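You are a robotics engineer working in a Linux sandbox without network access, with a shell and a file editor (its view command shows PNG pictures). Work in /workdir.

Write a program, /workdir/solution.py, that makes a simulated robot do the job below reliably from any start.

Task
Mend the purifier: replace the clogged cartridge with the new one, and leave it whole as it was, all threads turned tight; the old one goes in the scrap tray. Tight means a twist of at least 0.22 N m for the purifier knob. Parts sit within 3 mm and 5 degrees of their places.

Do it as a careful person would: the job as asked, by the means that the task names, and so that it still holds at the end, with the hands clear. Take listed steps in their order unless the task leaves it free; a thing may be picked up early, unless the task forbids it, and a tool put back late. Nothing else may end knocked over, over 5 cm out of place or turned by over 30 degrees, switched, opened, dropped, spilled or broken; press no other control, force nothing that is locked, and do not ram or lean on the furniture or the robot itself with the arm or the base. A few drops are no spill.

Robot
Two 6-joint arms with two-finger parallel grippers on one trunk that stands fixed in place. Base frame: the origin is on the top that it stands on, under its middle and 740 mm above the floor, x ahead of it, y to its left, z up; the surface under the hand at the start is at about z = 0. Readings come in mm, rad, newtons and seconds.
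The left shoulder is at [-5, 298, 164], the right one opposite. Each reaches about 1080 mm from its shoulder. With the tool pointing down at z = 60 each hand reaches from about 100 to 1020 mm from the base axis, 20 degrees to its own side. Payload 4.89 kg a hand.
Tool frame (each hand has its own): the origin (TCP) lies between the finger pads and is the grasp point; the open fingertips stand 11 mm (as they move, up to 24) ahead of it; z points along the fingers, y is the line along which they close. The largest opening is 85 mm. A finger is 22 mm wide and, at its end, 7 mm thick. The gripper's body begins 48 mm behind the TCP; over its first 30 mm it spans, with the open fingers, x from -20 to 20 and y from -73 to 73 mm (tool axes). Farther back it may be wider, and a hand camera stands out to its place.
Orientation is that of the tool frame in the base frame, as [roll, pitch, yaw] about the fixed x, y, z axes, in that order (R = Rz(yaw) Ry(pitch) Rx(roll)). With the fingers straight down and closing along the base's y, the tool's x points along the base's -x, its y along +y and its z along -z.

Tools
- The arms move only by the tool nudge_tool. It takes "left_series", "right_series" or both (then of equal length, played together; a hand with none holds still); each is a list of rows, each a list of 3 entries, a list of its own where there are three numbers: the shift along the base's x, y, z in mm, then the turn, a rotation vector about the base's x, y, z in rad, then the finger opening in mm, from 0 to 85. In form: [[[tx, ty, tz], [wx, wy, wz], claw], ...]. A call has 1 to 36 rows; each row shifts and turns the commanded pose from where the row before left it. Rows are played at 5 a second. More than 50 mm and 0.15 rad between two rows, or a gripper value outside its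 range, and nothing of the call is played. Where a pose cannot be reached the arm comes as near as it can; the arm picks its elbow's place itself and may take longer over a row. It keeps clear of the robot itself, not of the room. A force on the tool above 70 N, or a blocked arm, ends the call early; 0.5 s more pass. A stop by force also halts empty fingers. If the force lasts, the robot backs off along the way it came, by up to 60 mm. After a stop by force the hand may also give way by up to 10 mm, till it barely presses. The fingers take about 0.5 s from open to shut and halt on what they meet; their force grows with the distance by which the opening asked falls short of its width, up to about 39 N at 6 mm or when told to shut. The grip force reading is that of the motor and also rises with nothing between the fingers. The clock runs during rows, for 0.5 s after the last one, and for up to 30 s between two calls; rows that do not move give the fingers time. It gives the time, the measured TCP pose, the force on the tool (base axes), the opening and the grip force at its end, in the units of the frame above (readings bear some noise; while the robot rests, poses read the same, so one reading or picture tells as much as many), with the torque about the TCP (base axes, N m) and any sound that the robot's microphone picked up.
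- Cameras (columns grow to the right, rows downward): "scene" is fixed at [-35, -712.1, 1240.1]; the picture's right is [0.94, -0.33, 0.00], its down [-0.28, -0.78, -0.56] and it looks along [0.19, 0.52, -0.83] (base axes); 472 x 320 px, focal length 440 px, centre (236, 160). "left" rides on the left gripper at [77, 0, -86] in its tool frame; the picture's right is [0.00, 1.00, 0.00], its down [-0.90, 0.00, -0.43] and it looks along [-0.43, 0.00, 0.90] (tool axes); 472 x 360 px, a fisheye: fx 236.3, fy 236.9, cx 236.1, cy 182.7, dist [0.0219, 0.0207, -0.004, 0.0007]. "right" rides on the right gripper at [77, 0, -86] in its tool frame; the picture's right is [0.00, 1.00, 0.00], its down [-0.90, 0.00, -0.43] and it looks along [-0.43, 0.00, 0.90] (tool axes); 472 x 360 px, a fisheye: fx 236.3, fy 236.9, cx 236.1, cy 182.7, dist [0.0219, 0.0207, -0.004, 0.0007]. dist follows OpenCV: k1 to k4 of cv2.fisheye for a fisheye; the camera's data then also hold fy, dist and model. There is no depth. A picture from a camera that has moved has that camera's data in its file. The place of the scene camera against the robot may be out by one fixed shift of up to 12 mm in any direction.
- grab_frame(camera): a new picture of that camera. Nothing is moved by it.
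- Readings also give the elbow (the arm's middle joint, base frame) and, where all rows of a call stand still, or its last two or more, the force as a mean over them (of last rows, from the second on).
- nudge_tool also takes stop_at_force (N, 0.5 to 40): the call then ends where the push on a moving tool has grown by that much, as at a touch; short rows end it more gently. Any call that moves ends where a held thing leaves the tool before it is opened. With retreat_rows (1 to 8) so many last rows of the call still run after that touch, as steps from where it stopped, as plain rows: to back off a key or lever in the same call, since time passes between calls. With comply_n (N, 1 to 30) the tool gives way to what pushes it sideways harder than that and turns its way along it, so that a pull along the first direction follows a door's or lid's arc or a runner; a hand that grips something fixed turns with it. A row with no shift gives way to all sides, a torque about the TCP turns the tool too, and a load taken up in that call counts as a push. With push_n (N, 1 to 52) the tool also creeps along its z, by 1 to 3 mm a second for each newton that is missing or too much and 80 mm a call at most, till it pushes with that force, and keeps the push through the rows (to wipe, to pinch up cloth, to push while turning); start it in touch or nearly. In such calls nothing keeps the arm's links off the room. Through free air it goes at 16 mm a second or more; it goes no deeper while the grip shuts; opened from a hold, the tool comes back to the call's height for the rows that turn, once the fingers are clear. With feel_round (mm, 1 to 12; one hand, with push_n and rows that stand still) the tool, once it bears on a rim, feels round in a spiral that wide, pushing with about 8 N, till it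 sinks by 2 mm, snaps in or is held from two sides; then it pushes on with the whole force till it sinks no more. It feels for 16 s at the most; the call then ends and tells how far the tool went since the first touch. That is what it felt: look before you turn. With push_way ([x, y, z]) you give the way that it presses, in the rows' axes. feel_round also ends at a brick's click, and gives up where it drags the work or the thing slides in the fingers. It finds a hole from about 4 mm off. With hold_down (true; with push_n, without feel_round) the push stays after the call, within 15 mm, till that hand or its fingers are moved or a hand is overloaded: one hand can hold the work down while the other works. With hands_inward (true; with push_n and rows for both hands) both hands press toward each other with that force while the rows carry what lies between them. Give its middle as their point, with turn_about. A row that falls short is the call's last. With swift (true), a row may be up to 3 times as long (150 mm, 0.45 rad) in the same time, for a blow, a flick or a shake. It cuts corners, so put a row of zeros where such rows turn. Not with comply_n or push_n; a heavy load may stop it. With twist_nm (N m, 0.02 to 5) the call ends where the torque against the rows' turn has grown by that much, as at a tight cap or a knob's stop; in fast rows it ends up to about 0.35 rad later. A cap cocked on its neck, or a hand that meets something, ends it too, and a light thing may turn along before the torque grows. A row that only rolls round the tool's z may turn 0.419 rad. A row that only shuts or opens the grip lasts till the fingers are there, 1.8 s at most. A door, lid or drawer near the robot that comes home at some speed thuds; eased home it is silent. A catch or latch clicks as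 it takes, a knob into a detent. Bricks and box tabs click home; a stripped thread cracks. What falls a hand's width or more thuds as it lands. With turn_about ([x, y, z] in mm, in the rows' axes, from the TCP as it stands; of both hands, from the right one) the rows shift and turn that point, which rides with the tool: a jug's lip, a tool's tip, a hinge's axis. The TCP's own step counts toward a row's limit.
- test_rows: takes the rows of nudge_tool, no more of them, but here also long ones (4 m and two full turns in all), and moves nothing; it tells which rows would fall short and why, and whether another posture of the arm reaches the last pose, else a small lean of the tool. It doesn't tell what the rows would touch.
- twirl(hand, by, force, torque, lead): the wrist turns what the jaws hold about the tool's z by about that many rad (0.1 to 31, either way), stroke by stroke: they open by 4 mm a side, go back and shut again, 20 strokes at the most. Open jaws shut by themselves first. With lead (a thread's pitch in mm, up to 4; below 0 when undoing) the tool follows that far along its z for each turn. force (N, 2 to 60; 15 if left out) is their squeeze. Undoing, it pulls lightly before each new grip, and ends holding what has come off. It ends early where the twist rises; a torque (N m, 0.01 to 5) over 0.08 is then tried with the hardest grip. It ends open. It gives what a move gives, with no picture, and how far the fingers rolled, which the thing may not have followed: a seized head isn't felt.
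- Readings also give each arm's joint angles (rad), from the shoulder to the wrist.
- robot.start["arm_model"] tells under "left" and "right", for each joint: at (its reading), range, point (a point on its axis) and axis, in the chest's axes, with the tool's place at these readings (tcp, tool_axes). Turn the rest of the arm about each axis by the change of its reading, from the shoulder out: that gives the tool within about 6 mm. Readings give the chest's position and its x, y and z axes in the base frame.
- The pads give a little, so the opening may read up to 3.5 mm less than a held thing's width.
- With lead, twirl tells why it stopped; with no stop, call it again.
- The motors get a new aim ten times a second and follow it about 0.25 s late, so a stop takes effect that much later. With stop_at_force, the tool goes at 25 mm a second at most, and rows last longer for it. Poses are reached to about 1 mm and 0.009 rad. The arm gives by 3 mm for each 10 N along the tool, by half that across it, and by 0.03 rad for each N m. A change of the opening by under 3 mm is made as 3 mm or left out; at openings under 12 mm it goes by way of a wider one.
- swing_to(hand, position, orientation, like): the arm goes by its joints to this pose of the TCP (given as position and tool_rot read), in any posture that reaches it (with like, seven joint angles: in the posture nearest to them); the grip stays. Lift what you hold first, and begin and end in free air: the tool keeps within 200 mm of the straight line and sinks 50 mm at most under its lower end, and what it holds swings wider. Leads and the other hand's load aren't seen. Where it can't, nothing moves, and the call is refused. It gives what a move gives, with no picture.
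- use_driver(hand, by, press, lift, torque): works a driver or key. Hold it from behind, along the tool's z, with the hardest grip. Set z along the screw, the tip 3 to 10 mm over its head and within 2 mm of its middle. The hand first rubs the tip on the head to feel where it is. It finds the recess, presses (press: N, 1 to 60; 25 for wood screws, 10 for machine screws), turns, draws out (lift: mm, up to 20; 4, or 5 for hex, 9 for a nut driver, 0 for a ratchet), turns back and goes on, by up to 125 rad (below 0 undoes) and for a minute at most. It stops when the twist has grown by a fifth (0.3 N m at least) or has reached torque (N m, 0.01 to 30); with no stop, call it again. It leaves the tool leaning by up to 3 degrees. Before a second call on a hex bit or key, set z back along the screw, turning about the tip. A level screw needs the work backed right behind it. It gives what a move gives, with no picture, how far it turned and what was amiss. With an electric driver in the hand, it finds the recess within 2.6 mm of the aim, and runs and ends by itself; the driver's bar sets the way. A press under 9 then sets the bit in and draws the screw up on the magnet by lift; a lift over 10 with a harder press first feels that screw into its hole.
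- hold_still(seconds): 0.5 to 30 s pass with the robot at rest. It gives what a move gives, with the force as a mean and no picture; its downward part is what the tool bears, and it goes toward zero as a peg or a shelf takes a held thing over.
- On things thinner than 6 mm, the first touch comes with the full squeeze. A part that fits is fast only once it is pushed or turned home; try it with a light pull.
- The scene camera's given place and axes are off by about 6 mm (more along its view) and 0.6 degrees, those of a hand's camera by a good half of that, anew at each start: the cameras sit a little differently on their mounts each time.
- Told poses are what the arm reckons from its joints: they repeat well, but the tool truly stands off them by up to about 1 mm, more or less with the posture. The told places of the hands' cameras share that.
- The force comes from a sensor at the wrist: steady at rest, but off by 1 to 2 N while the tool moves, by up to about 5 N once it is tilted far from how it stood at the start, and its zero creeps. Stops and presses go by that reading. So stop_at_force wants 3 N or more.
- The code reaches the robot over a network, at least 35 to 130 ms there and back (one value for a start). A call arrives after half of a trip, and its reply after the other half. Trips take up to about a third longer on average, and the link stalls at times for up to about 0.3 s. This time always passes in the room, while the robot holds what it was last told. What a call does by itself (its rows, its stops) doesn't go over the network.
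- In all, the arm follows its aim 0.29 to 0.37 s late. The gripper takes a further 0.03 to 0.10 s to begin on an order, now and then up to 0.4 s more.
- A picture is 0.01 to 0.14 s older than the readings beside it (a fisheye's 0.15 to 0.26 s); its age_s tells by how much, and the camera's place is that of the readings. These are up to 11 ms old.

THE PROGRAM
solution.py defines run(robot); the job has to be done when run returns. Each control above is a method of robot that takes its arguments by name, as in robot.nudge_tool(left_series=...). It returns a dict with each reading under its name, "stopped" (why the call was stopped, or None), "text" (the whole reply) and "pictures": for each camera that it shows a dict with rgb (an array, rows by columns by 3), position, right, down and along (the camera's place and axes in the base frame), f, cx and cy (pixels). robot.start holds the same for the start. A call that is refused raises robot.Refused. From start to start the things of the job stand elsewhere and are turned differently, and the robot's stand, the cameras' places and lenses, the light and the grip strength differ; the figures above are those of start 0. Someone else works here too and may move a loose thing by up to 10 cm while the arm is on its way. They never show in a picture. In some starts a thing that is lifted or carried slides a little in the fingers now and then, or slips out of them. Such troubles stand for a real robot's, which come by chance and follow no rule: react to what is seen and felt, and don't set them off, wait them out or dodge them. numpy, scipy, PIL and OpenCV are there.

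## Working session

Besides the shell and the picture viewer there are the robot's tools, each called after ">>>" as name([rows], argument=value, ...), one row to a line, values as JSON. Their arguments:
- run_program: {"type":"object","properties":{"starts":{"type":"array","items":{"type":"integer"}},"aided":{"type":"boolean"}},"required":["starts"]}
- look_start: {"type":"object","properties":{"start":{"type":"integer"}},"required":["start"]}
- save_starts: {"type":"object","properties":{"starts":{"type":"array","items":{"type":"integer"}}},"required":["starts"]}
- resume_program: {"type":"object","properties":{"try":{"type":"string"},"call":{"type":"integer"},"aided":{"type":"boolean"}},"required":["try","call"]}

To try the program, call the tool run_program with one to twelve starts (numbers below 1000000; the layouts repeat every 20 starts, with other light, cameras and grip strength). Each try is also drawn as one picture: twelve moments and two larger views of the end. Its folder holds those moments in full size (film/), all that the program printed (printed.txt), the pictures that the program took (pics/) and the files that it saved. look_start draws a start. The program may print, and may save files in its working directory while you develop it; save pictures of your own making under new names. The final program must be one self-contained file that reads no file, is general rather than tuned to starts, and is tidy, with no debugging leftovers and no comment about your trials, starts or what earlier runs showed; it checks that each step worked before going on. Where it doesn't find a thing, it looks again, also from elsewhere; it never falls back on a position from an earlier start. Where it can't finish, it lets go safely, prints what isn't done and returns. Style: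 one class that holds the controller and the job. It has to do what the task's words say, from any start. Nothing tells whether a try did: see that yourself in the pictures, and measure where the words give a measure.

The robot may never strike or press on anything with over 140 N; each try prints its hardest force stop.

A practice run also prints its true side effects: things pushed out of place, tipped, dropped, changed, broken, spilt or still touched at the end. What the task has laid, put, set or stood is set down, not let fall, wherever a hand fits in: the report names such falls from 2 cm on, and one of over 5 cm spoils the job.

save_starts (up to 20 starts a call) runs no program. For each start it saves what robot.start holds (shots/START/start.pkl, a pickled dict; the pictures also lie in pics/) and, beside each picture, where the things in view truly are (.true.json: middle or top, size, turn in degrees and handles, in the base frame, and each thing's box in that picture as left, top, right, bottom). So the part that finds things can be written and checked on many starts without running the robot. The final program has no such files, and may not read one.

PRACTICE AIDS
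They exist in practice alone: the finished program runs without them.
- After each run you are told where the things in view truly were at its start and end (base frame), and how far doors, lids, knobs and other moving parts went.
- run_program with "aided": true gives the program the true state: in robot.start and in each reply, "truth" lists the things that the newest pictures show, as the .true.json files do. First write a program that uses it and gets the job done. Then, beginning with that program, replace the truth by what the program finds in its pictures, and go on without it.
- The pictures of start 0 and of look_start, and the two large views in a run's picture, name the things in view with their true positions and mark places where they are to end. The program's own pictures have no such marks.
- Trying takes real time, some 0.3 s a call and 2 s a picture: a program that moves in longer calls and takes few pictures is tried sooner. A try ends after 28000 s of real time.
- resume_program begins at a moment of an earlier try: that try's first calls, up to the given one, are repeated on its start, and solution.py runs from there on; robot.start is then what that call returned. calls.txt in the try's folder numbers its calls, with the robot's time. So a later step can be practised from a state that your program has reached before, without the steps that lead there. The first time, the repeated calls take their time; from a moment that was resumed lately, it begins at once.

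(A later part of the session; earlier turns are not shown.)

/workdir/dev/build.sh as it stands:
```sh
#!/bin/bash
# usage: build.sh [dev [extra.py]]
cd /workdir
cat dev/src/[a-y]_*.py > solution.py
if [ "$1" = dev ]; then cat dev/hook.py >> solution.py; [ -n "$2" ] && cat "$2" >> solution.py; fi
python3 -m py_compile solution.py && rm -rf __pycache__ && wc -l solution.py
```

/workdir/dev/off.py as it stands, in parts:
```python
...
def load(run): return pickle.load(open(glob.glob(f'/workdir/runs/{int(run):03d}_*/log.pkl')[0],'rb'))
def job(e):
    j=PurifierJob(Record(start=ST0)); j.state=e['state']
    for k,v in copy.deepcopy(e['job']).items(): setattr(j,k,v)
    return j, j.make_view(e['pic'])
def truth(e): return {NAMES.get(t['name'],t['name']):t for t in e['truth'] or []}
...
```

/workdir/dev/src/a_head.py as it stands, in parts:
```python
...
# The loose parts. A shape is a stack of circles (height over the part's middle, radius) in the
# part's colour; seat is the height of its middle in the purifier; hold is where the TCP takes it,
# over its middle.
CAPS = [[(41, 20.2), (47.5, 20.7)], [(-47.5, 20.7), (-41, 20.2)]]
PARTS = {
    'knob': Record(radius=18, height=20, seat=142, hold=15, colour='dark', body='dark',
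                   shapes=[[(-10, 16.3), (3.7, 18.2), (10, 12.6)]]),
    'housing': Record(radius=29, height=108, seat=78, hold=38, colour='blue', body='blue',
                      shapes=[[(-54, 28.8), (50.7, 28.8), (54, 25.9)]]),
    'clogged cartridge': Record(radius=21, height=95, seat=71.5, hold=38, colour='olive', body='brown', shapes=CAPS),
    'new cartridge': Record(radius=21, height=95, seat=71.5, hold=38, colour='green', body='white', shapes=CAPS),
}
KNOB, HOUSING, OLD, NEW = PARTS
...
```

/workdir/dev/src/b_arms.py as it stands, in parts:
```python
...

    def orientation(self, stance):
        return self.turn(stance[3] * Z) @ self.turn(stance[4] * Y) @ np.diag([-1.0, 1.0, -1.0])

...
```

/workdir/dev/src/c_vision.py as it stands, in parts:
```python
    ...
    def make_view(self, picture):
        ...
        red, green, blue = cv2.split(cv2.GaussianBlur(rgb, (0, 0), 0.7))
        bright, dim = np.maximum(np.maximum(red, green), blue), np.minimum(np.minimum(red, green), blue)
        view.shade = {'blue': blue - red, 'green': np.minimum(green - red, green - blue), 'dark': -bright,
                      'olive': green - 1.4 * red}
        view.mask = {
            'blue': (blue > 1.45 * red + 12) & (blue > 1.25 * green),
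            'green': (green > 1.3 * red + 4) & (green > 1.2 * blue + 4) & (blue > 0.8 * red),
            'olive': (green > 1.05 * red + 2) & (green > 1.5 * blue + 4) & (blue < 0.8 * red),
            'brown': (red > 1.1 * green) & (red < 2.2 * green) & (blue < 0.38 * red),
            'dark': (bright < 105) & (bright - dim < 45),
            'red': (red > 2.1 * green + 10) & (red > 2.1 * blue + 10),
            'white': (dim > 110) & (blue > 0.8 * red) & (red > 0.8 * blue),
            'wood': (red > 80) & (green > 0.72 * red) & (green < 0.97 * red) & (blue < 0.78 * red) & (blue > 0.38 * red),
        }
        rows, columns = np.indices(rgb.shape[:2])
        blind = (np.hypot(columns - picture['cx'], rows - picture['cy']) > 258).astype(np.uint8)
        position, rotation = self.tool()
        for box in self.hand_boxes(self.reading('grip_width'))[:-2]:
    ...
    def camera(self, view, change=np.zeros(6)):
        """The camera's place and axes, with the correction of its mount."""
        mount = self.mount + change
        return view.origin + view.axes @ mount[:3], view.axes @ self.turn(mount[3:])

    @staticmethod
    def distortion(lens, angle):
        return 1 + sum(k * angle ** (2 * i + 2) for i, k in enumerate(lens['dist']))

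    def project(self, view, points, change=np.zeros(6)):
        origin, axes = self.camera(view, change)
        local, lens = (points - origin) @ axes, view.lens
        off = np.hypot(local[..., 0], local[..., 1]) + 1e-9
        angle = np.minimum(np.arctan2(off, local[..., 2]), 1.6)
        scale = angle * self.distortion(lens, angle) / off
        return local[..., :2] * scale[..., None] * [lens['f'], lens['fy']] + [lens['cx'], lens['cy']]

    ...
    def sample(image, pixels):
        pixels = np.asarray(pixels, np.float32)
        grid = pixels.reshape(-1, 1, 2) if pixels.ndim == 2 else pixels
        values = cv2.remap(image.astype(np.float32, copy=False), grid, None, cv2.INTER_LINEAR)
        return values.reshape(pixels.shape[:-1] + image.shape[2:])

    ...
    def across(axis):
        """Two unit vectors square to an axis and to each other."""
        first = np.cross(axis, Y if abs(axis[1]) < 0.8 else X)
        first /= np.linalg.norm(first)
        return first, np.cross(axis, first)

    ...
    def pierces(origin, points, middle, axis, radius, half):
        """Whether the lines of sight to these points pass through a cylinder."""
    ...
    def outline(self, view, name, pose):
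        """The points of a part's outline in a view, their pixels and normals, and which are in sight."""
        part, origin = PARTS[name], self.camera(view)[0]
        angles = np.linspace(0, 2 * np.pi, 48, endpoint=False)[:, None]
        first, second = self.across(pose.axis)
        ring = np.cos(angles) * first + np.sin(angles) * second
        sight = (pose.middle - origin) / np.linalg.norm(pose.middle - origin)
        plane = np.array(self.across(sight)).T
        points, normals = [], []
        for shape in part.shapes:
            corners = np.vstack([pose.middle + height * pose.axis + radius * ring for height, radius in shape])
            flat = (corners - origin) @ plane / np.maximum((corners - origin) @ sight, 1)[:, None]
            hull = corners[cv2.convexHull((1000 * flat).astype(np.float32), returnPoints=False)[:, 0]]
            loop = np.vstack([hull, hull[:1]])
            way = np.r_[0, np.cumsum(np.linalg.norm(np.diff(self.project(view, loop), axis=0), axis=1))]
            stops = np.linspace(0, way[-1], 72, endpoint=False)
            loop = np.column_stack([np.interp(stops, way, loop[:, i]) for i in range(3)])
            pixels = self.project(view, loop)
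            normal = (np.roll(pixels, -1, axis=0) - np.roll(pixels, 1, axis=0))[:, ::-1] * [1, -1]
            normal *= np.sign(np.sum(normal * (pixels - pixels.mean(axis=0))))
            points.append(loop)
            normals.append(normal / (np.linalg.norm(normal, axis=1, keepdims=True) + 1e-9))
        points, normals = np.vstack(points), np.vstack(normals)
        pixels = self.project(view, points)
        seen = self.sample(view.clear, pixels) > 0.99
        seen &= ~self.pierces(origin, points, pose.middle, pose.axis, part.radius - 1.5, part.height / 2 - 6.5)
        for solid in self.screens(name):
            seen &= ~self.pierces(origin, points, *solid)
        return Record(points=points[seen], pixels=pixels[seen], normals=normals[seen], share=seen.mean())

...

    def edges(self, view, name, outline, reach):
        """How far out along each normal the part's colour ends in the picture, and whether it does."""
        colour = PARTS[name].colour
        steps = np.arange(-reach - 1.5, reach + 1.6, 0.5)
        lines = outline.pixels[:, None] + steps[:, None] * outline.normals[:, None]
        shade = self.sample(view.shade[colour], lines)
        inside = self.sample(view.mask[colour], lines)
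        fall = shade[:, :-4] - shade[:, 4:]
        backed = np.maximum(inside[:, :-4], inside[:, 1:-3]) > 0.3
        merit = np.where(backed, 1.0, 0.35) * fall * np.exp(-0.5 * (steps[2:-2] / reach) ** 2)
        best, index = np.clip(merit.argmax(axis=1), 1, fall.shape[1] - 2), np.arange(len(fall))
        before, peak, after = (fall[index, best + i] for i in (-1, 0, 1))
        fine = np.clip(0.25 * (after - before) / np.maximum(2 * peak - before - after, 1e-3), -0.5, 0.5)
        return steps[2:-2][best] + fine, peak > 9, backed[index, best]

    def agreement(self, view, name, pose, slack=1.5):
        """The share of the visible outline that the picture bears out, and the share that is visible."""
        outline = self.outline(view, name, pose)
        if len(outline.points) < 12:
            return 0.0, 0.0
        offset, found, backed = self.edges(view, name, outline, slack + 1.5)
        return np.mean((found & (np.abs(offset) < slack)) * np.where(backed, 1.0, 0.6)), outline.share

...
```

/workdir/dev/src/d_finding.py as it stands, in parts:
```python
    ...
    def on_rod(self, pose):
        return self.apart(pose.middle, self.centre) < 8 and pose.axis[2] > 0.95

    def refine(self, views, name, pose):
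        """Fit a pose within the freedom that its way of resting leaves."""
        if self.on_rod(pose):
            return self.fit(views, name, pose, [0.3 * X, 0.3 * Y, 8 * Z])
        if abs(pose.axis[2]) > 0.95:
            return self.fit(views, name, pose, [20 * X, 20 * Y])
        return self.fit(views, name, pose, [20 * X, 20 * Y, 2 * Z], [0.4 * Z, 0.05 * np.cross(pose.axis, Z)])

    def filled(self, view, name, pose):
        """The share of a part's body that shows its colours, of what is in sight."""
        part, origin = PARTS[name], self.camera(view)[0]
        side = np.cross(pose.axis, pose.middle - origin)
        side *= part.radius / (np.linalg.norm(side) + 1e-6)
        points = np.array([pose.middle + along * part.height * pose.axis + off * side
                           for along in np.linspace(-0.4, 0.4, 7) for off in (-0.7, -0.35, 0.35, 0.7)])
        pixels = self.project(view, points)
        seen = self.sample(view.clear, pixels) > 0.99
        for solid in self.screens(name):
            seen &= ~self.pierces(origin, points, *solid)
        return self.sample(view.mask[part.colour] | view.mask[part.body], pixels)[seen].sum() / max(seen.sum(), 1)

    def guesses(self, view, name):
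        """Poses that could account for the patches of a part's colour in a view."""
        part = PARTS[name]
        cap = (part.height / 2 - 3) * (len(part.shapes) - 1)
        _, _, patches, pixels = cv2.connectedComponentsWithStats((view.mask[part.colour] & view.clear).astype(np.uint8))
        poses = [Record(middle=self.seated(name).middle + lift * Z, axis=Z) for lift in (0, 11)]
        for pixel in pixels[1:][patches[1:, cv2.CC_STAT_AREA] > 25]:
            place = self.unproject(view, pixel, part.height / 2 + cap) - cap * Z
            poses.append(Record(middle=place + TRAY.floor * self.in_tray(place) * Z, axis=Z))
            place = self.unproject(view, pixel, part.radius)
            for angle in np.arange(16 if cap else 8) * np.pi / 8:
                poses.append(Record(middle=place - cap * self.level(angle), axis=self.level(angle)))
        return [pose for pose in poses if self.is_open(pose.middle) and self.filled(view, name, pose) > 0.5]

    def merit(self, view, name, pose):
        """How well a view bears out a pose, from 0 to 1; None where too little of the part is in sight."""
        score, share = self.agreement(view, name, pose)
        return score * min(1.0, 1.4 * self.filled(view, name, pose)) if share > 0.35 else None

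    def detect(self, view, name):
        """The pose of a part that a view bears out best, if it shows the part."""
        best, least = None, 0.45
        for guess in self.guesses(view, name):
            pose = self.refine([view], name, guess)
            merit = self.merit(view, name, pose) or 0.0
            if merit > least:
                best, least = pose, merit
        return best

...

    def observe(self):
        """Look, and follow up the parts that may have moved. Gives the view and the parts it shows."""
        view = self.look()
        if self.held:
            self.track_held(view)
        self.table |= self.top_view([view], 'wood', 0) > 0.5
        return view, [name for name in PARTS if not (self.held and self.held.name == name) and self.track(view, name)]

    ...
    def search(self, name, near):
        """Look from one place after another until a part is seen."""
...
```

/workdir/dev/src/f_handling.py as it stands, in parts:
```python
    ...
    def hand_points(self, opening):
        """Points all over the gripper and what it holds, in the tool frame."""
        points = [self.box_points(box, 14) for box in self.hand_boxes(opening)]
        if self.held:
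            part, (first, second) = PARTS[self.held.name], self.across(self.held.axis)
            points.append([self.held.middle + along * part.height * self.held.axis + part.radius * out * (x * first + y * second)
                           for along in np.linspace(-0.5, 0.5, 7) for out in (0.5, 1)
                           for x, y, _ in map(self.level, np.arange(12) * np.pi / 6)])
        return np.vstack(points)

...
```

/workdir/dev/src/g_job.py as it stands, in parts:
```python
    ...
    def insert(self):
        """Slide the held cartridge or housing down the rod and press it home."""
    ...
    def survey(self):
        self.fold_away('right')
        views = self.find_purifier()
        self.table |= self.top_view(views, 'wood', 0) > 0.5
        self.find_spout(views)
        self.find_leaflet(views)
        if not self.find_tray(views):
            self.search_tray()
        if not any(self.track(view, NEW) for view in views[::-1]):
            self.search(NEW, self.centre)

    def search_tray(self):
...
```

View /tmp/m.png

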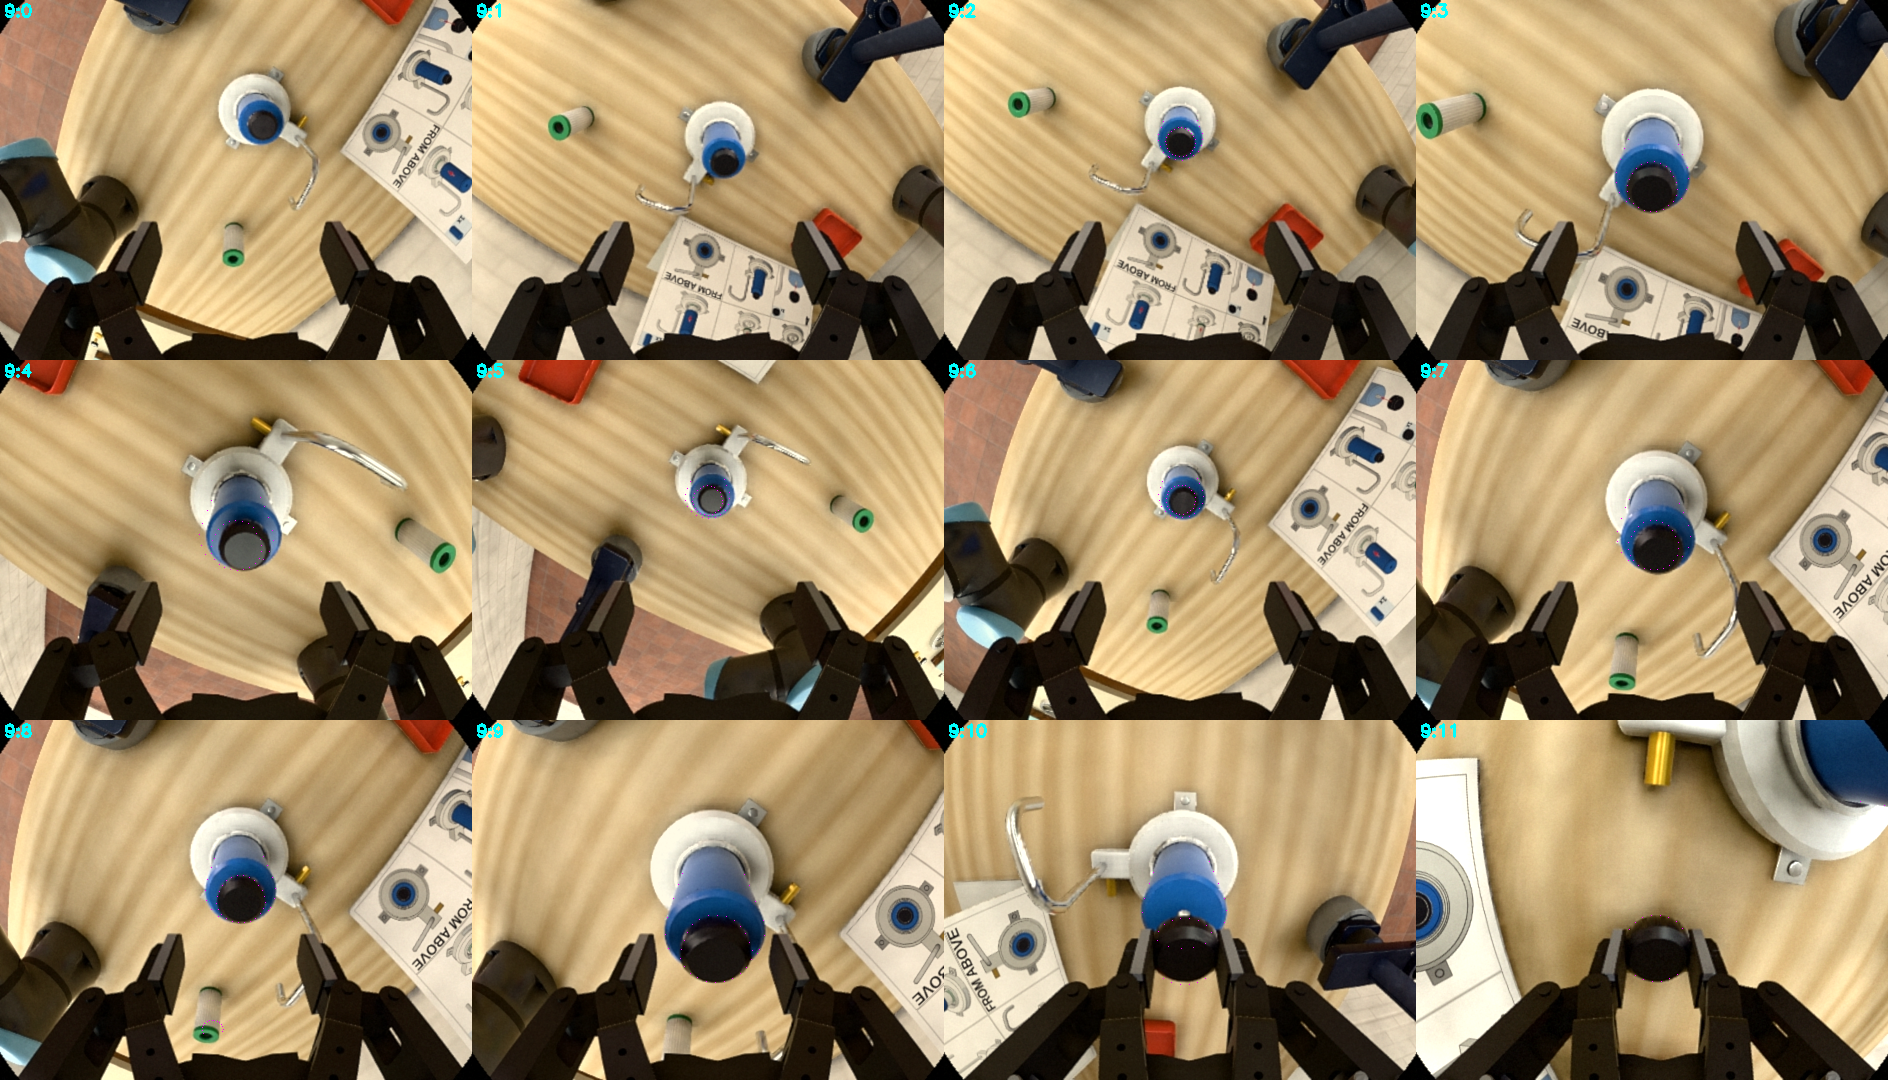

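```bash
cd /workdir && python3 - <<'E'
s=open('/workdir/dev/src/d_finding.py').read()
a=s.index('    def detect'); b=s.index('    def observe')
s=s[:a]+'''    def detect(self, views, name):
        """The pose of a part that the views bear out best, if they show the part."""
        best, least = None, 0.3
        for guess in [guess for view in views[-3:] for guess in self.guesses(view, name)]:
            pose = self.refine(views, name, guess)
            merits = [merit for view in views if (merit := self.merit(view, name, pose)) is not None]
            merit = np.mean(merits or [0]) - 0.15 * (pose.axis[2] < 0.95)
            if merit > least:
                best, least = pose, merit
        return best

    def track(self, view, name):
        """Bring a part's pose up to date; tell whether the view shows it."""
        if name in self.poses:
            pose = self.refine([view], name, self.poses[name])
            merit = self.merit(view, name, pose)
            if merit is None:
                return False
            if merit > 0.4:
                self.poses[name] = pose
                return True
        pose = self.detect([view], name)
        if pose:
            self.poses[name] = pose
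        return pose is not None

'''+s[b:]
open('/workdir/dev/src/d_finding.py','w').write(s)
s=open('/workdir/dev/src/g_job.py').read()
s=s.replace('''        if not any(self.track(view, NEW) for view in views[::-1]):
            self.search(NEW, self.centre)
''','''        if cartridge := self.detect(views, NEW):
            self.poses[NEW] = cartridge
        else:
            self.search(NEW, self.centre)
''')
open('/workdir/dev/src/g_job.py','w').write(s)
E
dev/build.sh dev; python3 --version
```

```text
1022 solution.py
Python 3.13.15
```

>>> run_program(starts=[2], aided=true)

```text
start 2: the program ran to its end; ended at 463 s after 183 calls; force stops 0; side effects: none; picture: runs/010_start2/film.png
truly, at the start (base frame, mm): new cartridge middle [337.0, -324.0, 48.0], turned -69.0 degrees; purifier housing middle [235.0, -80.0, 78.0], turned -90.0 degrees; purifier knob middle [235.0, -80.0, 142.0], turned -90.0 degrees; scrap tray top [299.0, 278.0, 4.0], turned 90.0 degrees; purifier leaflet middle [514.0, 156.0, 133.0], turned -89.0 degrees; scrap tray middle [299.0, 278.0, 15.0], turned -90.0 degrees
truly, at the end (base frame, mm): new cartridge middle [337.0, -324.0, 48.0], turned -69.0 degrees; purifier housing middle [131.0, -184.0, 54.0], turned -89.0 degrees; purifier knob middle [312.0, 39.0, 10.0], turned 72.0 degrees; clogged cartridge middle [300.0, 267.0, 52.0], turned -83.0 degrees; scrap tray top [299.0, 278.0, 4.0], turned 90.0 degrees
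 [0.6, 0.0, -0.2] T 0.03 w 41.2  | stopped in row 8 (left hand): the force on the tool changed by as much as was asked; the commanded pose now lies on the row's line, as far along as the tool got
   #131 look 35 t400 at [300.3 267.4 160.8  -0.9   0. ] w 62.4
     seen housing [ 129.3 -187.9   54.1] ax [  0   0 100] agr 1.00/0.64 fill 1.00 | err [-1.7 -3.9  0.1] tilt 0
     seen clogged cartridge [299.  267.6  52.9] ax [  0   0 100] agr 0.79/0.76 fill 0.89 | err [-1.   0.6  0.9] tilt 0
== STEP put_in new cartridge t 400.6
   #137 look 37 t408 at [ 336.8 -325.2  151.1   -1.     0. ] w 68.4
     seen new cartridge [ 336.5 -323.9   47.5] ax [  0   0 100] agr 0.77/0.76 fill 0.51 | err [-0.5  0.1 -0.5] tilt 0
   #139 t411 nudge_tool {'stop_at_force': 7} [ 336.3 -323.6   85.7] F [0.3, 0.4, -0.7] T 0.02 w 68.4  | None
the new cartridge is no longer between the fingers; trying again
   #147 look 39 t419 at [ 336.2 -324.2  150.2   -1.    -0. ] w 68.4
     seen new cartridge [ 336.6 -323.7   47.5] ax [  0   0 100] agr 0.78/0.76 fill 0.59 | err [-0.4  0.3 -0.5] tilt 0
   #149 t423 nudge_tool {'stop_at_force': 7} [ 336.1 -324.1   85. ] F [0.3, -0.1, -0.9] T 0.02 w 68.4  | None
the new cartridge is no longer between the fingers; trying again
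   #157 look 41 t431 at [ 336.7 -323.9  150.4   -1.    -0. ] w 68.4
     seen new cartridge [ 336.5 -323.7   47.5] ax [  0   0 100] agr 0.79/0.76 fill 0.56 | err [-0.5  0.3 -0.5] tilt 0
   #159 t435 nudge_tool {'stop_at_force': 7} [ 336.6 -323.8   86.2] F [0.5, 0.4, -1.0] T 0.02 w 68.4  | None
the new cartridge is no longer between the fingers; trying again
   #167 look 43 t443 at [ 336.5 -323.6  150.8   -1.     0. ] w 68.4
     seen new cartridge [ 336.6 -323.4   47.5] ax [  0   0 100] agr 0.80/0.76 fill 0.53 | err [-0.4  0.6 -0.5] tilt 0
   #169 t447 nudge_tool {'stop_at_force': 7} [ 336.6 -323.6   85.2] F [0.4, 0.0, -1.1] T 0.02 w 68.4  | None
the new cartridge is no longer between the fingers; trying again
   #177 look 45 t455 at [ 336.4 -323.4  150.8   -1.     0. ] w 68.4
     seen new cartridge [ 336.3 -323.5   47.5] ax [  0   0 100] agr 0.79/0.76 fill 0.58 | err [-0.7  0.5 -0.5] tilt 0
   #179 t459 nudge_tool {'stop_at_force': 7} [ 336.9 -323.5   86.2] F [0.2, -0.4, -0.7] T 0.02 w 68.4  | None
the new cartridge is no longer between the fingers; trying again
Stopped, because five tries with the new cartridge came to nothing. Not done: fit the new cartridge, put the housing back, screw the knob on.
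cpu 4.8 time 462.8 calls 183
```

```bash
cd /workdir && grep -v "nudge_tool" runs/010_start2/printed.txt | cut -c1-200 | sed -n 1,75p; python3 dev/off.py 10 '[37,38,14,15,16,17,18,19]'; python3 - <<'E'
import sys; sys.path.insert(0,'/workdir/dev')
from off import *
L=load(10)
j,v=job(L[38]); p=j.refine([v],NEW,j.poses[NEW]); print(p,j.agreement(v,NEW,p),j.filled(v,NEW,p))
print(v.rgb[150:200:8,220:256:8].astype(int))
E
```

```text
   #28 look 8 t38 at [234.9 -81.  340.5  -1.    0. ] w 85.2
     seen knob [234.9 -81.  142.4] ax [  0   0 100] agr 1.00/1.00 fill 1.00 | err [-0.1 -1.   0.4] tilt 0
     seen housing [234.9 -81.2  77.7] ax [  0   0 100] agr 0.88/0.72 fill 1.00 | err [-0.1 -1.2 -0.3] tilt 0
     MISSED new cartridge [337.0, -324.0, 48.0] 0
   #31 look 9 t44 at [234.9 -81.3 339.7   0.6  -0. ] w 85.2
     seen knob [234.9 -81.1 140.7] ax [  0   0 100] agr 0.92/1.00 fill 1.00 | err [-0.1 -1.1 -1.3] tilt 0
     seen housing [234.9 -81.1  76.4] ax [  0   0 100] agr 0.90/0.72 fill 1.00 | err [-0.1 -1.1 -1.6] tilt 0
     MISSED new cartridge [337.0, -324.0, 48.0] 0
   #34 look 10 t51 at [234.6 -81.5 340.   -2.6  -0. ] w 85.2
     seen knob [234.9 -81.  142.4] ax [  0   0 100] agr 1.00/1.00 fill 1.00 | err [-0.1 -1.   0.4] tilt 0
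     seen housing [234.8 -81.   78.9] ax [  0   0 100] agr 0.88/0.72 fill 0.50 | err [-0.2 -1.   0.9] tilt 0
     MISSED new cartridge [337.0, -324.0, 48.0] 0
   #37 look 11 t56 at [ 220.3 -110.1  339.5   -1.     0. ] w 85.2
     MISSED new cartridge [337.0, -324.0, 48.0] 0
   #40 look 12 t62 at [ 220.3 -110.2  340.     0.6   -0. ] w 85.2
     MISSED new cartridge [337.0, -324.0, 48.0] 0
   #43 look 13 t69 at [ 220.4 -110.1  340.    -2.6    0. ] w 85.2
     MISSED new cartridge [337.0, -324.0, 48.0] 0
   #46 look 14 t75 at [220.2 108.6 340.   -0.7   0. ] w 85.2
     MISSED new cartridge [337.0, -324.0, 48.0] 0
   #49 look 15 t80 at [220.2 110.6 340.2   0.9   0. ] w 85.2
     MISSED new cartridge [337.0, -324.0, 48.0] 0
   #52 look 16 t88 at [220.  110.4 340.1  -2.3  -0. ] w 85.2
     MISSED new cartridge [337.0, -324.0, 48.0] 0
   #55 look 17 t93 at [ 430.4 -110.2  339.9   -0.8   -0. ] w 85.2
     MISSED new cartridge [337.0, -324.0, 48.0] 0
   #58 look 18 t98 at [ 430.5 -110.1  340.     0.8    0. ] w 85.2
     MISSED new cartridge [337.0, -324.0, 48.0] 0
   #61 look 19 t106 at [ 430.4 -110.1  339.9   -2.3    0. ] w 85.2
     MISSED new cartridge [337.0, -324.0, 48.0] 0
   #64 look 20 t111 at [ 220.2 -330.3  340.3   -1.2    0. ] w 85.2
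     NEWPOSE new cartridge [ 336.1 -324.1   47.5] ax [  0   0 100] agr 0.79/0.78 fill 0.75 | err [-0.9 -0.1 -0.5] tilt 0
survey: centre [234.8 -81.1   0. ] mount [-2.4 -0.4  3.  -1.8 -1.3  0.5] spout 357.0 new [ 336.1 -324.1   47.5]
tray (array([300., 268.]), 0.76, 90)
leaflet (array([420., 152.]), 1.75, 0)
== STEP set_aside knob t 110.7
   #68 look 21 t116 at [235.3 -81.2 223.6  -1.    0. ] w 62.4
     seen knob [235.  -80.8 143.2] ax [  0   0 100] agr 0.88/1.00 fill 1.00 | err [-0.  -0.8  1.2] tilt 0
     seen housing [234.8 -81.   77.9] ax [  0   0 100] agr 0.78/0.53 fill 1.00 | err [-0.2 -1.  -0.1] tilt 0
   #73 t191 twirl {'by': -31, 'force': 30, 'lead': -1.25} [235.3 -80.  161.2] F [0.1, 0.2, -1.0] T 0.0 w 52.8 -15.184 | None
   #74 t259 twirl {'by': -31, 'force': 30, 'lead': -1.25} [235.2 -80.2 163.1] F [-0.5, -0.2, -1.4] T 0.0 w 52.0 -12.566 | None
   #75 t322 twirl {'by': -31, 'force': 30, 'lead': -1.25} [235.8 -80.7 171.1] F [-0.1, 0.3, -1.3] T 0.0 w 33.5 -12.566 | it has come off its thread and is still held
   #79 look 23 t325 at [235.8 -80.8 185.2   1.6   0. ] w 33.5
     HELD [ 0.1  0.  15.6] knob [235.8 -80.9 169.6] ax [  0   1 100] agr 0.91/0.60 fill 1.00 | err [ 0.8 -0.9  0.6] tilt 1
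     seen housing [234.8 -81.   78.6] ax [  0   0 100] agr 0.50/0.61 fill 1.00 | err [-0.2 -1.   0.6] tilt 0
   #82 look 24 t330 at [312.4  40.6  40.    1.7  -0. ] w 33.5
     HELD [-1.3  0.  17. ] knob [312.3  42.1  23.1] ax [  0   1 100] agr 0.85/0.61 fill 1.00 | err [0.3 1.1 0.1] tilt 2
   #87 look 25 t336 at [312.4  37.6  96.5   1.7  -0. ] w 56.4
     seen knob [312.3  38.6  10. ] ax [  0   1 100] agr 1.00/1.00 fill 1.00 | err [ 0.3 -0.4 -0. ] tilt 0
== STEP set_aside housing t 336.3
   #91 look 26 t345 at [234.7 -81.8 182.   -1.   -0. ] w 84.4
     seen housing [234.8 -81.   77.6] ax [  0   0 100] agr 0.82/0.75 fill 1.00 | err [-0.2 -1.  -0.4] tilt 0
   #102 look 28 t358 at [234.2 -80.6 247.   -1.    0. ] w 56.8
     HELD [ 0.1 -0.  37.4] housing [234.  -80.2 209.6] ax [  0  -1 100] agr 0.70/0.72 fill 1.00 | err [-0.  -0.2  0.6] tilt 0
   #105 look 29 t362 at [ 133.  -184.1  105.1   -1.    -0. ] w 56.8
     HELD [-0.4 -0.  38.1] housing [ 133.2 -184.6   67. ] ax [  0   0 100] agr 0.70/0.72 fill 0.96 | err [ 0.2 -0.6  0. ] tilt 0
   #110 look 30 t369 at [ 130.9 -182.9  161.8   -1.    -0. ] w 78.4
     seen housing [ 131.  -184.4   54.1] ax [  0   0 100] agr 0.81/1.00 fill 0.89 | err [ 0.  -0.4  0.1] tilt 0
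== STEP scrap clogged cartridge t 369.1
   #114 look 31 t374 at [234.1 -80.5 174.2  -1.    0. ] w 68.4
     seen clogged cartridge [234.3 -80.2  71.8] ax [  0   0 100] agr 1.00/0.50 fill 0.90 | err [-0.7 -0.2 -0.2] tilt 0
   #123 look 33 t385 at [233.7 -78.8 239.5  -1.   -0. ] w 41.2
     HELD [-0.4 -0.  37.8] clogged cartridge [233.9 -79.1 201.7] ax [ -1   1 100] agr 0.67/0.56 fill 0.94 | err [-0.1  0.9  0.7] tilt 0
   #126 look 34 t393 at [299.8 268.3 104.1  -0.9   0. ] w 41.2
     HELD [ 0.2 -0.  37.6] clogged cartridge [299.6 268.9  66.5] ax [  0   0 100] agr 0.66/0.56 fill 0.88 | err [-0.4  1.9  1.5] tilt 1
   #131 look 35 t400 at [300.3 267.4 160.8  -0.9   0. ] w 62.4
     seen housing [ 129.3 -187.9   54.1] ax [  0   0 100] agr 1.00/0.64 fill 1.00 | err [-1.7 -3.9  0.1] tilt 0
     seen clogged cartridge [299.  267.6  52.9] ax [  0   0 100] agr 0.79/0.76 fill 0.89 | err [-1.   0.6  0.9] tilt 0
== STEP put_in new cartridge t 400.6
   #137 look 37 t408 at [ 336.8 -325.2  151.1   -1.     0. ] w 68.4
     seen new cartridge [ 336.5 -323.9   47.5] ax [  0   0 100] agr 0.77/0.76 fill 0.51 | err [-0.5  0.1 -0.5] tilt 0
the new cartridge is no longer between the fingers; trying again
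   #147 look 39 t419 at [ 336.2 -324.2  150.2   -1.    -0. ] w 68.4
     seen new cartridge [ 336.6 -323.7   47.5] ax [  0   0 100] agr 0.78/0.76 fill 0.59 | err [-0.4  0.3 -0.5] tilt 0
the new cartridge is no longer between the fingers; trying again
namespace(middle=array([ 336.42, -323.59,   47.5 ]), axis=array([0., 0., 1.])) (np.float64(0.667272727272727), np.float64(0.7638888888888888)) 0.31661551339285715
[[[191 170 123]
  [169 148 108]
  [148 126  90]
  [126 105  66]
  [112  90  50]]

 [[173 154 113]
  [ 73  84  50]
  [146 133 108]
  [124 109  84]
  [ 59  57  28]]

 [[155 148 118]
  [171 149 123]
  [171 152 124]
  [150 131 100]
  [128 110  79]]

 [[172 152 126]
  [185 166 137]
  [181 161 133]
  [169 148 118]
  [145 126  95]]

 [[180 160 133]
  [181 161 133]
  [174 156 128]
  [171 152 122]
  [158 140 110]]

 [[179 160 132]
  [177 158 130]
  [172 155 128]
  [171 154 125]
  [165 148 120]]

 [[173 154 128]
  [171 153 126]
  [168 151 128]
  [169 151 125]
  [164 148 121]]]
```

View /tmp/m.png

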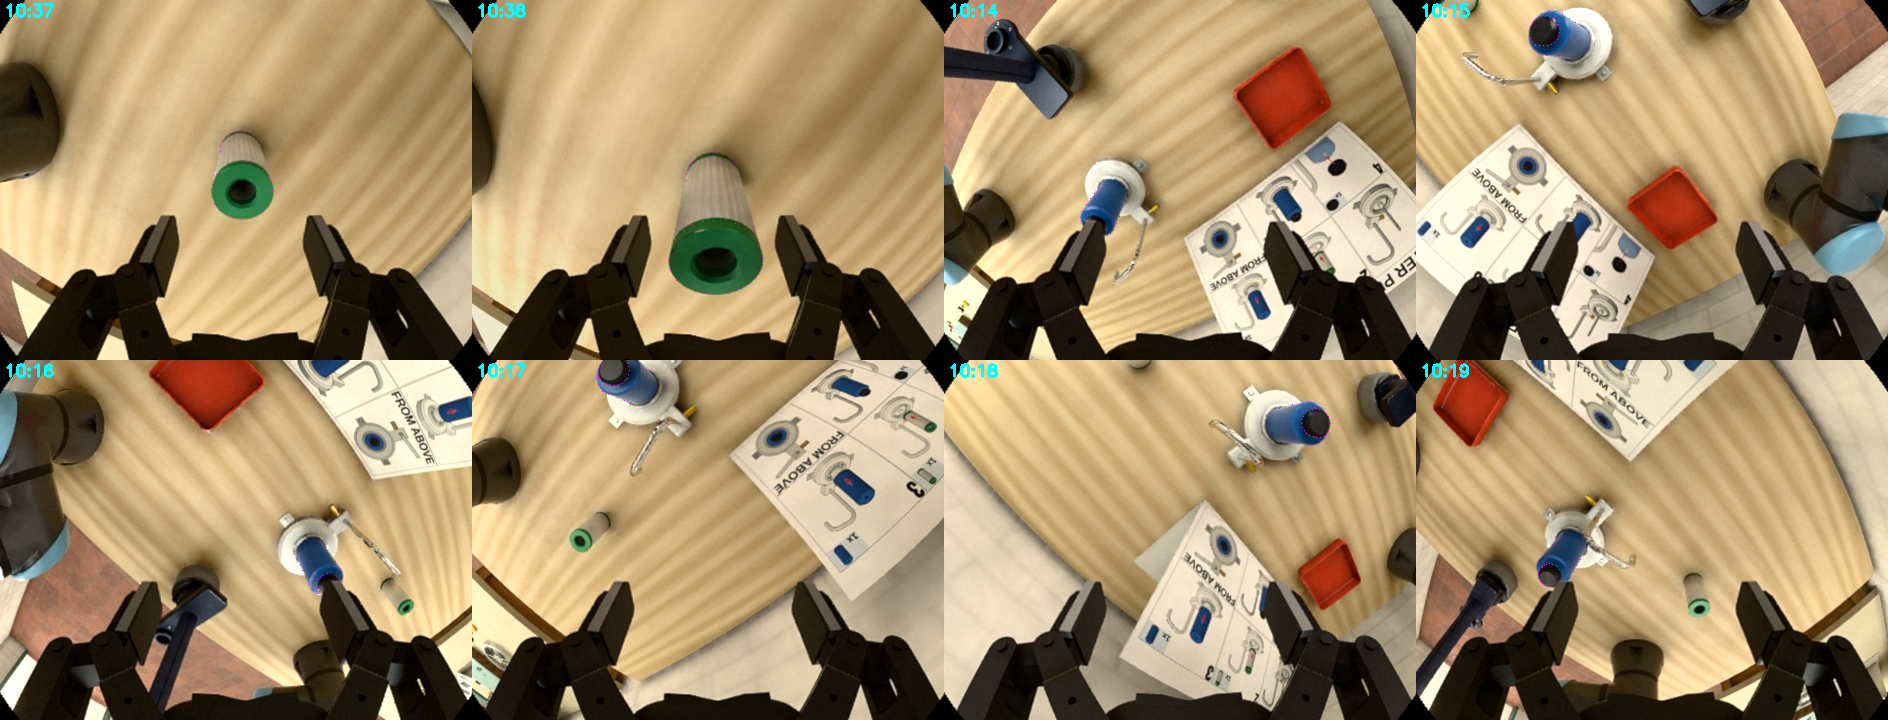

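```bash
cd /workdir && python3 - <<'E'
s=open('/workdir/dev/src/a_head.py').read()
s=s.replace("colour='dark', body='dark'","colour='dark', core=0").replace("colour='blue', body='blue'","colour='blue', core=0").replace("body='brown'","core=41").replace("body='white'","core=41")
s=s.replace("""# part's colour; seat is the height of its middle in the purifier; hold is where the TCP takes it,
# over its middle.""","""# part's colour, and core is the half length of what lies between two shapes; seat is the height of
# the part's middle in the purifier; hold is where the TCP takes it, over its middle.""")
open('/workdir/dev/src/a_head.py','w').write(s)

s=open('/workdir/dev/src/c_vision.py').read()
s=s.replace("""            'brown': (red > 1.1 * green) & (red < 2.2 * green) & (blue < 0.38 * red),
""","")
a=s.index("        pixels = self.project(view, points)\n        seen = self.sample(view.clear"); b=s.index("    def edges")
s=s[:a]+'''        seen = self.in_sight(view, name, pose, points)
        return Record(points=points[seen], pixels=self.project(view, points[seen]), normals=normals[seen], share=seen.mean())

    def in_sight(self, view, name, pose, points):
        """Which points of a part are hidden neither by the fingers, the purifier nor any part."""
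        solids = [(other.middle, other.axis, PARTS[key].radius + 1, PARTS[key].height / 2 - 1)
                  for key, other in self.poses.items() if key != name]
        if PARTS[name].core:
            solids.append((pose.middle, pose.axis, PARTS[name].radius - 1.5, PARTS[name].core))
        if self.centre is not None:
            solids += [(self.centre + 12 * Z, Z, 62, 11), (self.centre + 28 * Z, Z, 37, 9)]
        seen = self.sample(view.clear, self.project(view, points)) > 0.99
        for solid in solids:
            seen &= ~self.pierces(self.camera(view)[0], points, *solid)
        return seen

    def filled(self, view, name, pose):
        """The share of a part's coloured shapes that shows the colour, of what is in sight."""
        ring = self.ring(pose.axis, 12)
        points = np.vstack([pose.middle + height * pose.axis + 0.72 * PARTS[name].radius * ring
                            for shape in PARTS[name].shapes for height in np.linspace(shape[0][0], shape[-1][0], 5)[1:-1]])
        seen = self.in_sight(view, name, pose, points)
        return self.sample(view.mask[PARTS[name].colour], self.project(view, points))[seen].sum() / max(seen.sum(), 1)

'''+s[b:]
s=s.replace('''        angles = np.linspace(0, 2 * np.pi, 48, endpoint=False)[:, None]
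        first, second = self.across(pose.axis)
        ring = np.cos(angles) * first + np.sin(angles) * second
''','''        ring = self.ring(pose.axis, 48)
''')
s=s.replace("plane = np.array(self.across(sight)).T","plane = self.ring(sight, 4)[:2].T")
a=s.index("    @staticmethod\n    def across"); b=s.index("    @staticmethod\n    def pierces")
s=s[:a]+s[b:]
s=s.replace('''        grid = pixels.reshape(-1, 1, 2) if pixels.ndim == 2 else pixels
''','''        grid = pixels.reshape(-1, 1, 2) if pixels.ndim == 2 else pixels
''')
open('/workdir/dev/src/c_vision.py','w').write(s)

s=open('/workdir/dev/src/b_arms.py').read()
s=s.replace('''    def orientation(self''','''    @staticmethod
    def ring(axis, count):
        """Unit vectors evenly round an axis."""
        first = np.cross(axis, Y if abs(axis[1]) < 0.8 else X)
        first /= np.linalg.norm(first)
        angles = np.arange(count)[:, None] * 2 * np.pi / count
        return np.cos(angles) * first + np.sin(angles) * np.cross(axis, first)

    def orientation(self''')
open('/workdir/dev/src/b_arms.py','w').write(s)

s=open('/workdir/dev/src/f_handling.py').read()
a=s.index("            part, (first, second)"); b=s.index("        return np.vstack(points)")
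s=s[:a]+'''            part, ring = PARTS[self.held.name], self.ring(self.held.axis, 12)
            points += [self.held.middle + along * part.height * self.held.axis + out * part.radius * ring
                       for along in np.linspace(-0.5, 0.5, 7) for out in (0.5, 1)]
'''+s[b:]
open('/workdir/dev/src/f_handling.py','w').write(s)

s=open('/workdir/dev/src/d_finding.py').read()
a=s.index("    def filled"); b=s.index("    def guesses")
s=s[:a]+s[b:]
s=s.replace("self.filled(view, name, pose) > 0.5]","self.filled(view, name, pose) > 0.35]")
s=s.replace("score * min(1.0, 1.4 * self.filled(view, name, pose))","score * min(1.0, 0.3 + self.filled(view, name, pose))")
s=s.replace("cap = (part.height / 2 - 3) * (len(part.shapes) - 1)","cap = part.core and part.core + 4")
open('/workdir/dev/src/d_finding.py','w').write(s)
E
dev/build.sh dev; cat > dev/evald.py <<'E'
"""detect every part without a prior in each logged picture, against the truth"""
import sys; sys.path.insert(0,'/workdir/dev')
from off import *
import time
from multiprocessing import Pool
def one(run):
    out=[]
    for i,e in enumerate(load(run)):
        j,v=job(e); T=truth(e)
        if j.centre is None or j.spout is None: continue
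        for n in PARTS:
            if j.held and j.held.name==n: continue
            if n in (OLD,NEW) and HOUSING in j.poses and j.on_rod(j.poses[HOUSING]) and n in j.poses and j.on_rod(j.poses[n]): continue
            t0=time.time(); p=j.detect([v],n); dt=time.time()-t0
            t=T.get(n); tm=None
            if t and t['tilt']<3:
                tp=j.refine([v],n,Record(middle=np.array(t['centre'],float),axis=Z)); tm=j.merit(v,n,tp)
                if np.linalg.norm(tp.middle-t['centre'])>8: tm=-1
            err=np.linalg.norm(p.middle-t['centre']) if p and t else None
            out.append((run,i,n,p,p and j.merit(v,n,p),err,tm,t,dt))
    return out
if __name__=='__main__':
    R=sum(Pool(4).map(one,eval(sys.argv[1])),[])
    for n in PARTS:
        r=[x for x in R if x[2]==n]
        good=[x for x in r if x[5] is not None and x[5]<8]; bad=[x for x in r if x[3] and x not in good] if False else [x for x in r if x[3] and not (x[5] is not None and x[5]<8)]
        miss=[x for x in r if not x[3] and x[6] is not None]
        print(n,'good',len(good),'merit pct',np.percentile([x[4] for x in good],[0,2,10,50]) if good else '', 'err pct',np.percentile([x[5] for x in good],[50,90,100]) if good else '','false',len(bad),'missed',len(miss),'max s',max(x[8] for x in r))
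        for x in bad[:25]: print('   FALSE',x[0],x[1],x[3].middle,x[3].axis,'m %.2f'%x[4],'true',x[7] and (x[7]['centre'],x[7]['tilt']),x[6])
        for x in miss[:25]: print('   MISS',x[0],x[1],x[7]['centre'],'true merit %.2f'%x[6])
E
nproc; python3 dev/evald.py '[9,10]'
```

```text
1015 solution.py
2
knob good 30 merit pct [0.88 0.88 0.94 1.  ] err pct [1.18 1.81 2.43] false 8 missed 0 max s 0.3854246139526367
   FALSE 9 21 [339.65 194.2   23.72] [-0.45  0.89  0.04] m 0.67 true ([311.0, 39.0, 10.0], 0) None
   FALSE 9 22 [ 91.45 361.41  18.36] [-0.38  0.92  0.03] m 0.83 true ([311.0, 39.0, 10.0], 0) None
   FALSE 9 23 [ 92.79 362.37  18.12] [-0.42  0.91 -0.  ] m 0.81 true ([311.0, 39.0, 10.0], 0) None
   FALSE 10 14 [-55.08 -31.17  10.  ] [0. 0. 1.] m 0.42 true ([235.0, -80.0, 142.0], 0) None
   FALSE 10 16 [-47.75 415.78  18.2 ] [ 0.57  0.82 -0.  ] m 0.81 true ([235.0, -80.0, 142.0], 0) None
   FALSE 10 20 [ -43.65 -382.92   18.56] [-0.46  0.88  0.1 ] m 0.60 true ([235.0, -80.0, 142.0], 0) None
   FALSE 10 34 [268.16  52.83  18.32] [ 0.98 -0.2   0.05] m 0.81 true ([312.0, 39.0, 10.0], 0) None
   FALSE 10 36 [ 143.46 -175.08   10.  ] [0. 0. 1.] m 0.54 true ([312.0, 39.0, 10.0], 0) None
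housing good 9 merit pct [0.72 0.72 0.72 0.81] err pct [1.22 4.36 4.38] false 1 missed 23 max s 0.12023711204528809
   FALSE 10 34 [ 127.16 -196.78   30.5 ] [0.21 0.98 0.03] m 0.93 true ([131.0, -184.0, 54.0], 0) None
   MISS 9 8 [235.0, -80.0, 78.0] true merit 0.22
   MISS 9 9 [235.0, -80.0, 78.0] true merit 0.21
   MISS 9 10 [235.0, -80.0, 78.0] true merit 0.14
   MISS 9 13 [235.0, -80.0, 78.0] true merit 0.24
   MISS 9 14 [235.0, -80.0, 78.0] true merit 0.23
   MISS 9 17 [132.0, -184.0, 54.0] true merit 0.81
   MISS 10 8 [235.0, -80.0, 78.0] true merit 0.27
   MISS 10 9 [235.0, -80.0, 78.0] true merit 0.28
   MISS 10 10 [235.0, -80.0, 78.0] true merit 0.26
   MISS 10 11 [235.0, -80.0, 78.0] true merit 0.28
   MISS 10 12 [235.0, -80.0, 78.0] true merit 0.25
   MISS 10 13 [235.0, -80.0, 78.0] true merit 0.30
   MISS 10 14 [235.0, -80.0, 78.0] true merit 0.27
   MISS 10 15 [235.0, -80.0, 78.0] true merit 0.23
   MISS 10 16 [235.0, -80.0, 78.0] true merit 0.27
   MISS 10 17 [235.0, -80.0, 78.0] true merit 0.20
   MISS 10 18 [235.0, -80.0, 78.0] true merit 0.21
   MISS 10 19 [235.0, -80.0, 78.0] true merit 0.14
   MISS 10 21 [235.0, -80.0, 78.0] true merit 0.22
   MISS 10 22 [235.0, -80.0, 78.0] true merit 0.22
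   MISS 10 23 [235.0, -80.0, 78.0] true merit 0.15
   MISS 10 26 [235.0, -80.0, 78.0] true merit 0.25
   MISS 10 27 [235.0, -80.0, 78.0] true merit 0.23
clogged cartridge good 10 merit pct [0.76 0.76 0.76 0.85] err pct [0.92 1.29 1.33] false 0 missed 2 max s 0.12314462661743164
   MISS 9 15 [235.0, -80.0, 72.0] true merit 0.06
   MISS 10 28 [235.0, -80.0, 72.0] true merit 0.06
new cartridge good 24 merit pct [0.5  0.53 0.65 0.76] err pct [0.93 1.07 1.73] false 1 missed 1 max s 0.10953497886657715
   FALSE 10 28 [ 364.53 -481.97   21.16] [ 0.39  0.92 -0.08] m 0.62 true ([337.0, -324.0, 48.0], 0) 0.2562891787042334
   MISS 9 15 [337.0, -324.0, 48.0] true merit 0.19
```

>>> run_program(starts=[2], aided=true)

```text
start 2: the program ran to its end; ended at 370 s after 113 calls; force stops 0; side effects: none; picture: runs/011_start2/film.png
truly, at the start (base frame, mm): new cartridge middle [337.0, -324.0, 48.0], turned -69.0 degrees; purifier housing middle [235.0, -80.0, 78.0], turned -90.0 degrees; purifier knob middle [235.0, -80.0, 142.0], turned -90.0 degrees; scrap tray top [299.0, 278.0, 4.0], turned 90.0 degrees; purifier leaflet middle [514.0, 156.0, 133.0], turned -89.0 degrees; scrap tray middle [299.0, 278.0, 15.0], turned -90.0 degrees
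truly, at the end (base frame, mm): new cartridge middle [337.0, -324.0, 48.0], turned -69.0 degrees; purifier housing middle [235.0, -80.0, 78.0], turned -90.0 degrees; purifier knob middle [311.0, 40.0, 10.0], turned 73.0 degrees; scrap tray top [299.0, 278.0, 4.0], turned 90.0 degrees
    seen knob [311.   38.6  10.2] ax [  0   0 100] agr 1.00/1.00 fill 1.00 | err [-0.  -1.4  0.2] tilt 0
== STEP set_aside housing t 256.5
   #52 look 13 t265 at [236.3 -80.6 181.2  -1.    0. ] w 84.4
   #55 look 14 t268 at [236.1 -80.1 339.8  -1.   -0. ] w 84.4
     MISSED housing [235.0, -80.0, 78.0] 0
   #58 look 15 t274 at [236.  -80.2 339.9   0.6   0. ] w 84.4
     MISSED housing [235.0, -80.0, 78.0] 0
   #61 look 16 t282 at [235.6 -80.3 340.   -2.6   0. ] w 84.4
     MISSED housing [235.0, -80.0, 78.0] 0
   #64 look 17 t287 at [ 220.2 -110.   340.1   -1.     0. ] w 84.4
     MISSED housing [235.0, -80.0, 78.0] 0
   #67 look 18 t292 at [ 220.5 -110.2  339.9    0.6   -0. ] w 84.4
     MISSED housing [235.0, -80.0, 78.0] 0
   #70 look 19 t300 at [ 220.5 -110.3  340.    -2.6    0. ] w 84.4
     MISSED housing [235.0, -80.0, 78.0] 0
   #73 look 20 t306 at [220.5 110.9 340.1  -0.7  -0. ] w 84.4
     MISSED housing [235.0, -80.0, 78.0] 0
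   #76 look 21 t311 at [220.4 109.5 340.3   0.9  -0. ] w 84.4
     MISSED housing [235.0, -80.0, 78.0] 0
   #79 look 22 t319 at [220.4 109.2 339.5  -2.3   0. ] w 84.4
     MISSED housing [235.0, -80.0, 78.0] 0
   #82 look 23 t324 at [ 429.6 -110.3  340.3   -0.8    0. ] w 84.4
     MISSED housing [235.0, -80.0, 78.0] 0
   #85 look 24 t329 at [ 429.6 -110.3  340.     0.8   -0. ] w 84.4
     MISSED housing [235.0, -80.0, 78.0] 0
   #88 look 25 t337 at [ 429.8 -110.3  340.6   -2.3   -0. ] w 84.4
     MISSED housing [235.0, -80.0, 78.0] 0
   #91 look 26 t341 at [ 219.3 -330.2  339.5   -1.2    0. ] w 84.4
     MISSED housing [235.0, -80.0, 78.0] 0
there is no free way for the hand; trying again
   #96 look 27 t347 at [ 219.3 -330.7  339.6   -1.2    0. ] w 84.4
     MISSED housing [235.0, -80.0, 78.0] 0
there is no free way for the hand; trying again
   #101 look 28 t353 at [ 219.6 -331.1  340.4   -1.2    0. ] w 84.4
     MISSED housing [235.0, -80.0, 78.0] 0
there is no free way for the hand; trying again
   #106 look 29 t359 at [ 219.8 -331.   340.5   -1.2    0. ] w 84.4
     MISSED housing [235.0, -80.0, 78.0] 0
there is no free way for the hand; trying again
   #111 look 30 t367 at [ 219.4 -330.7  341.3   -1.2    0. ] w 84.4
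     MISSED housing [235.0, -80.0, 78.0] 0
there is no free way for the hand; trying again
Stopped, because five tries with the housing came to nothing. Not done: take the housing off, scrap the clogged cartridge, fit the new cartridge, put the housing back, screw the knob on.
cpu 5.1 time 370.4 calls 113
```

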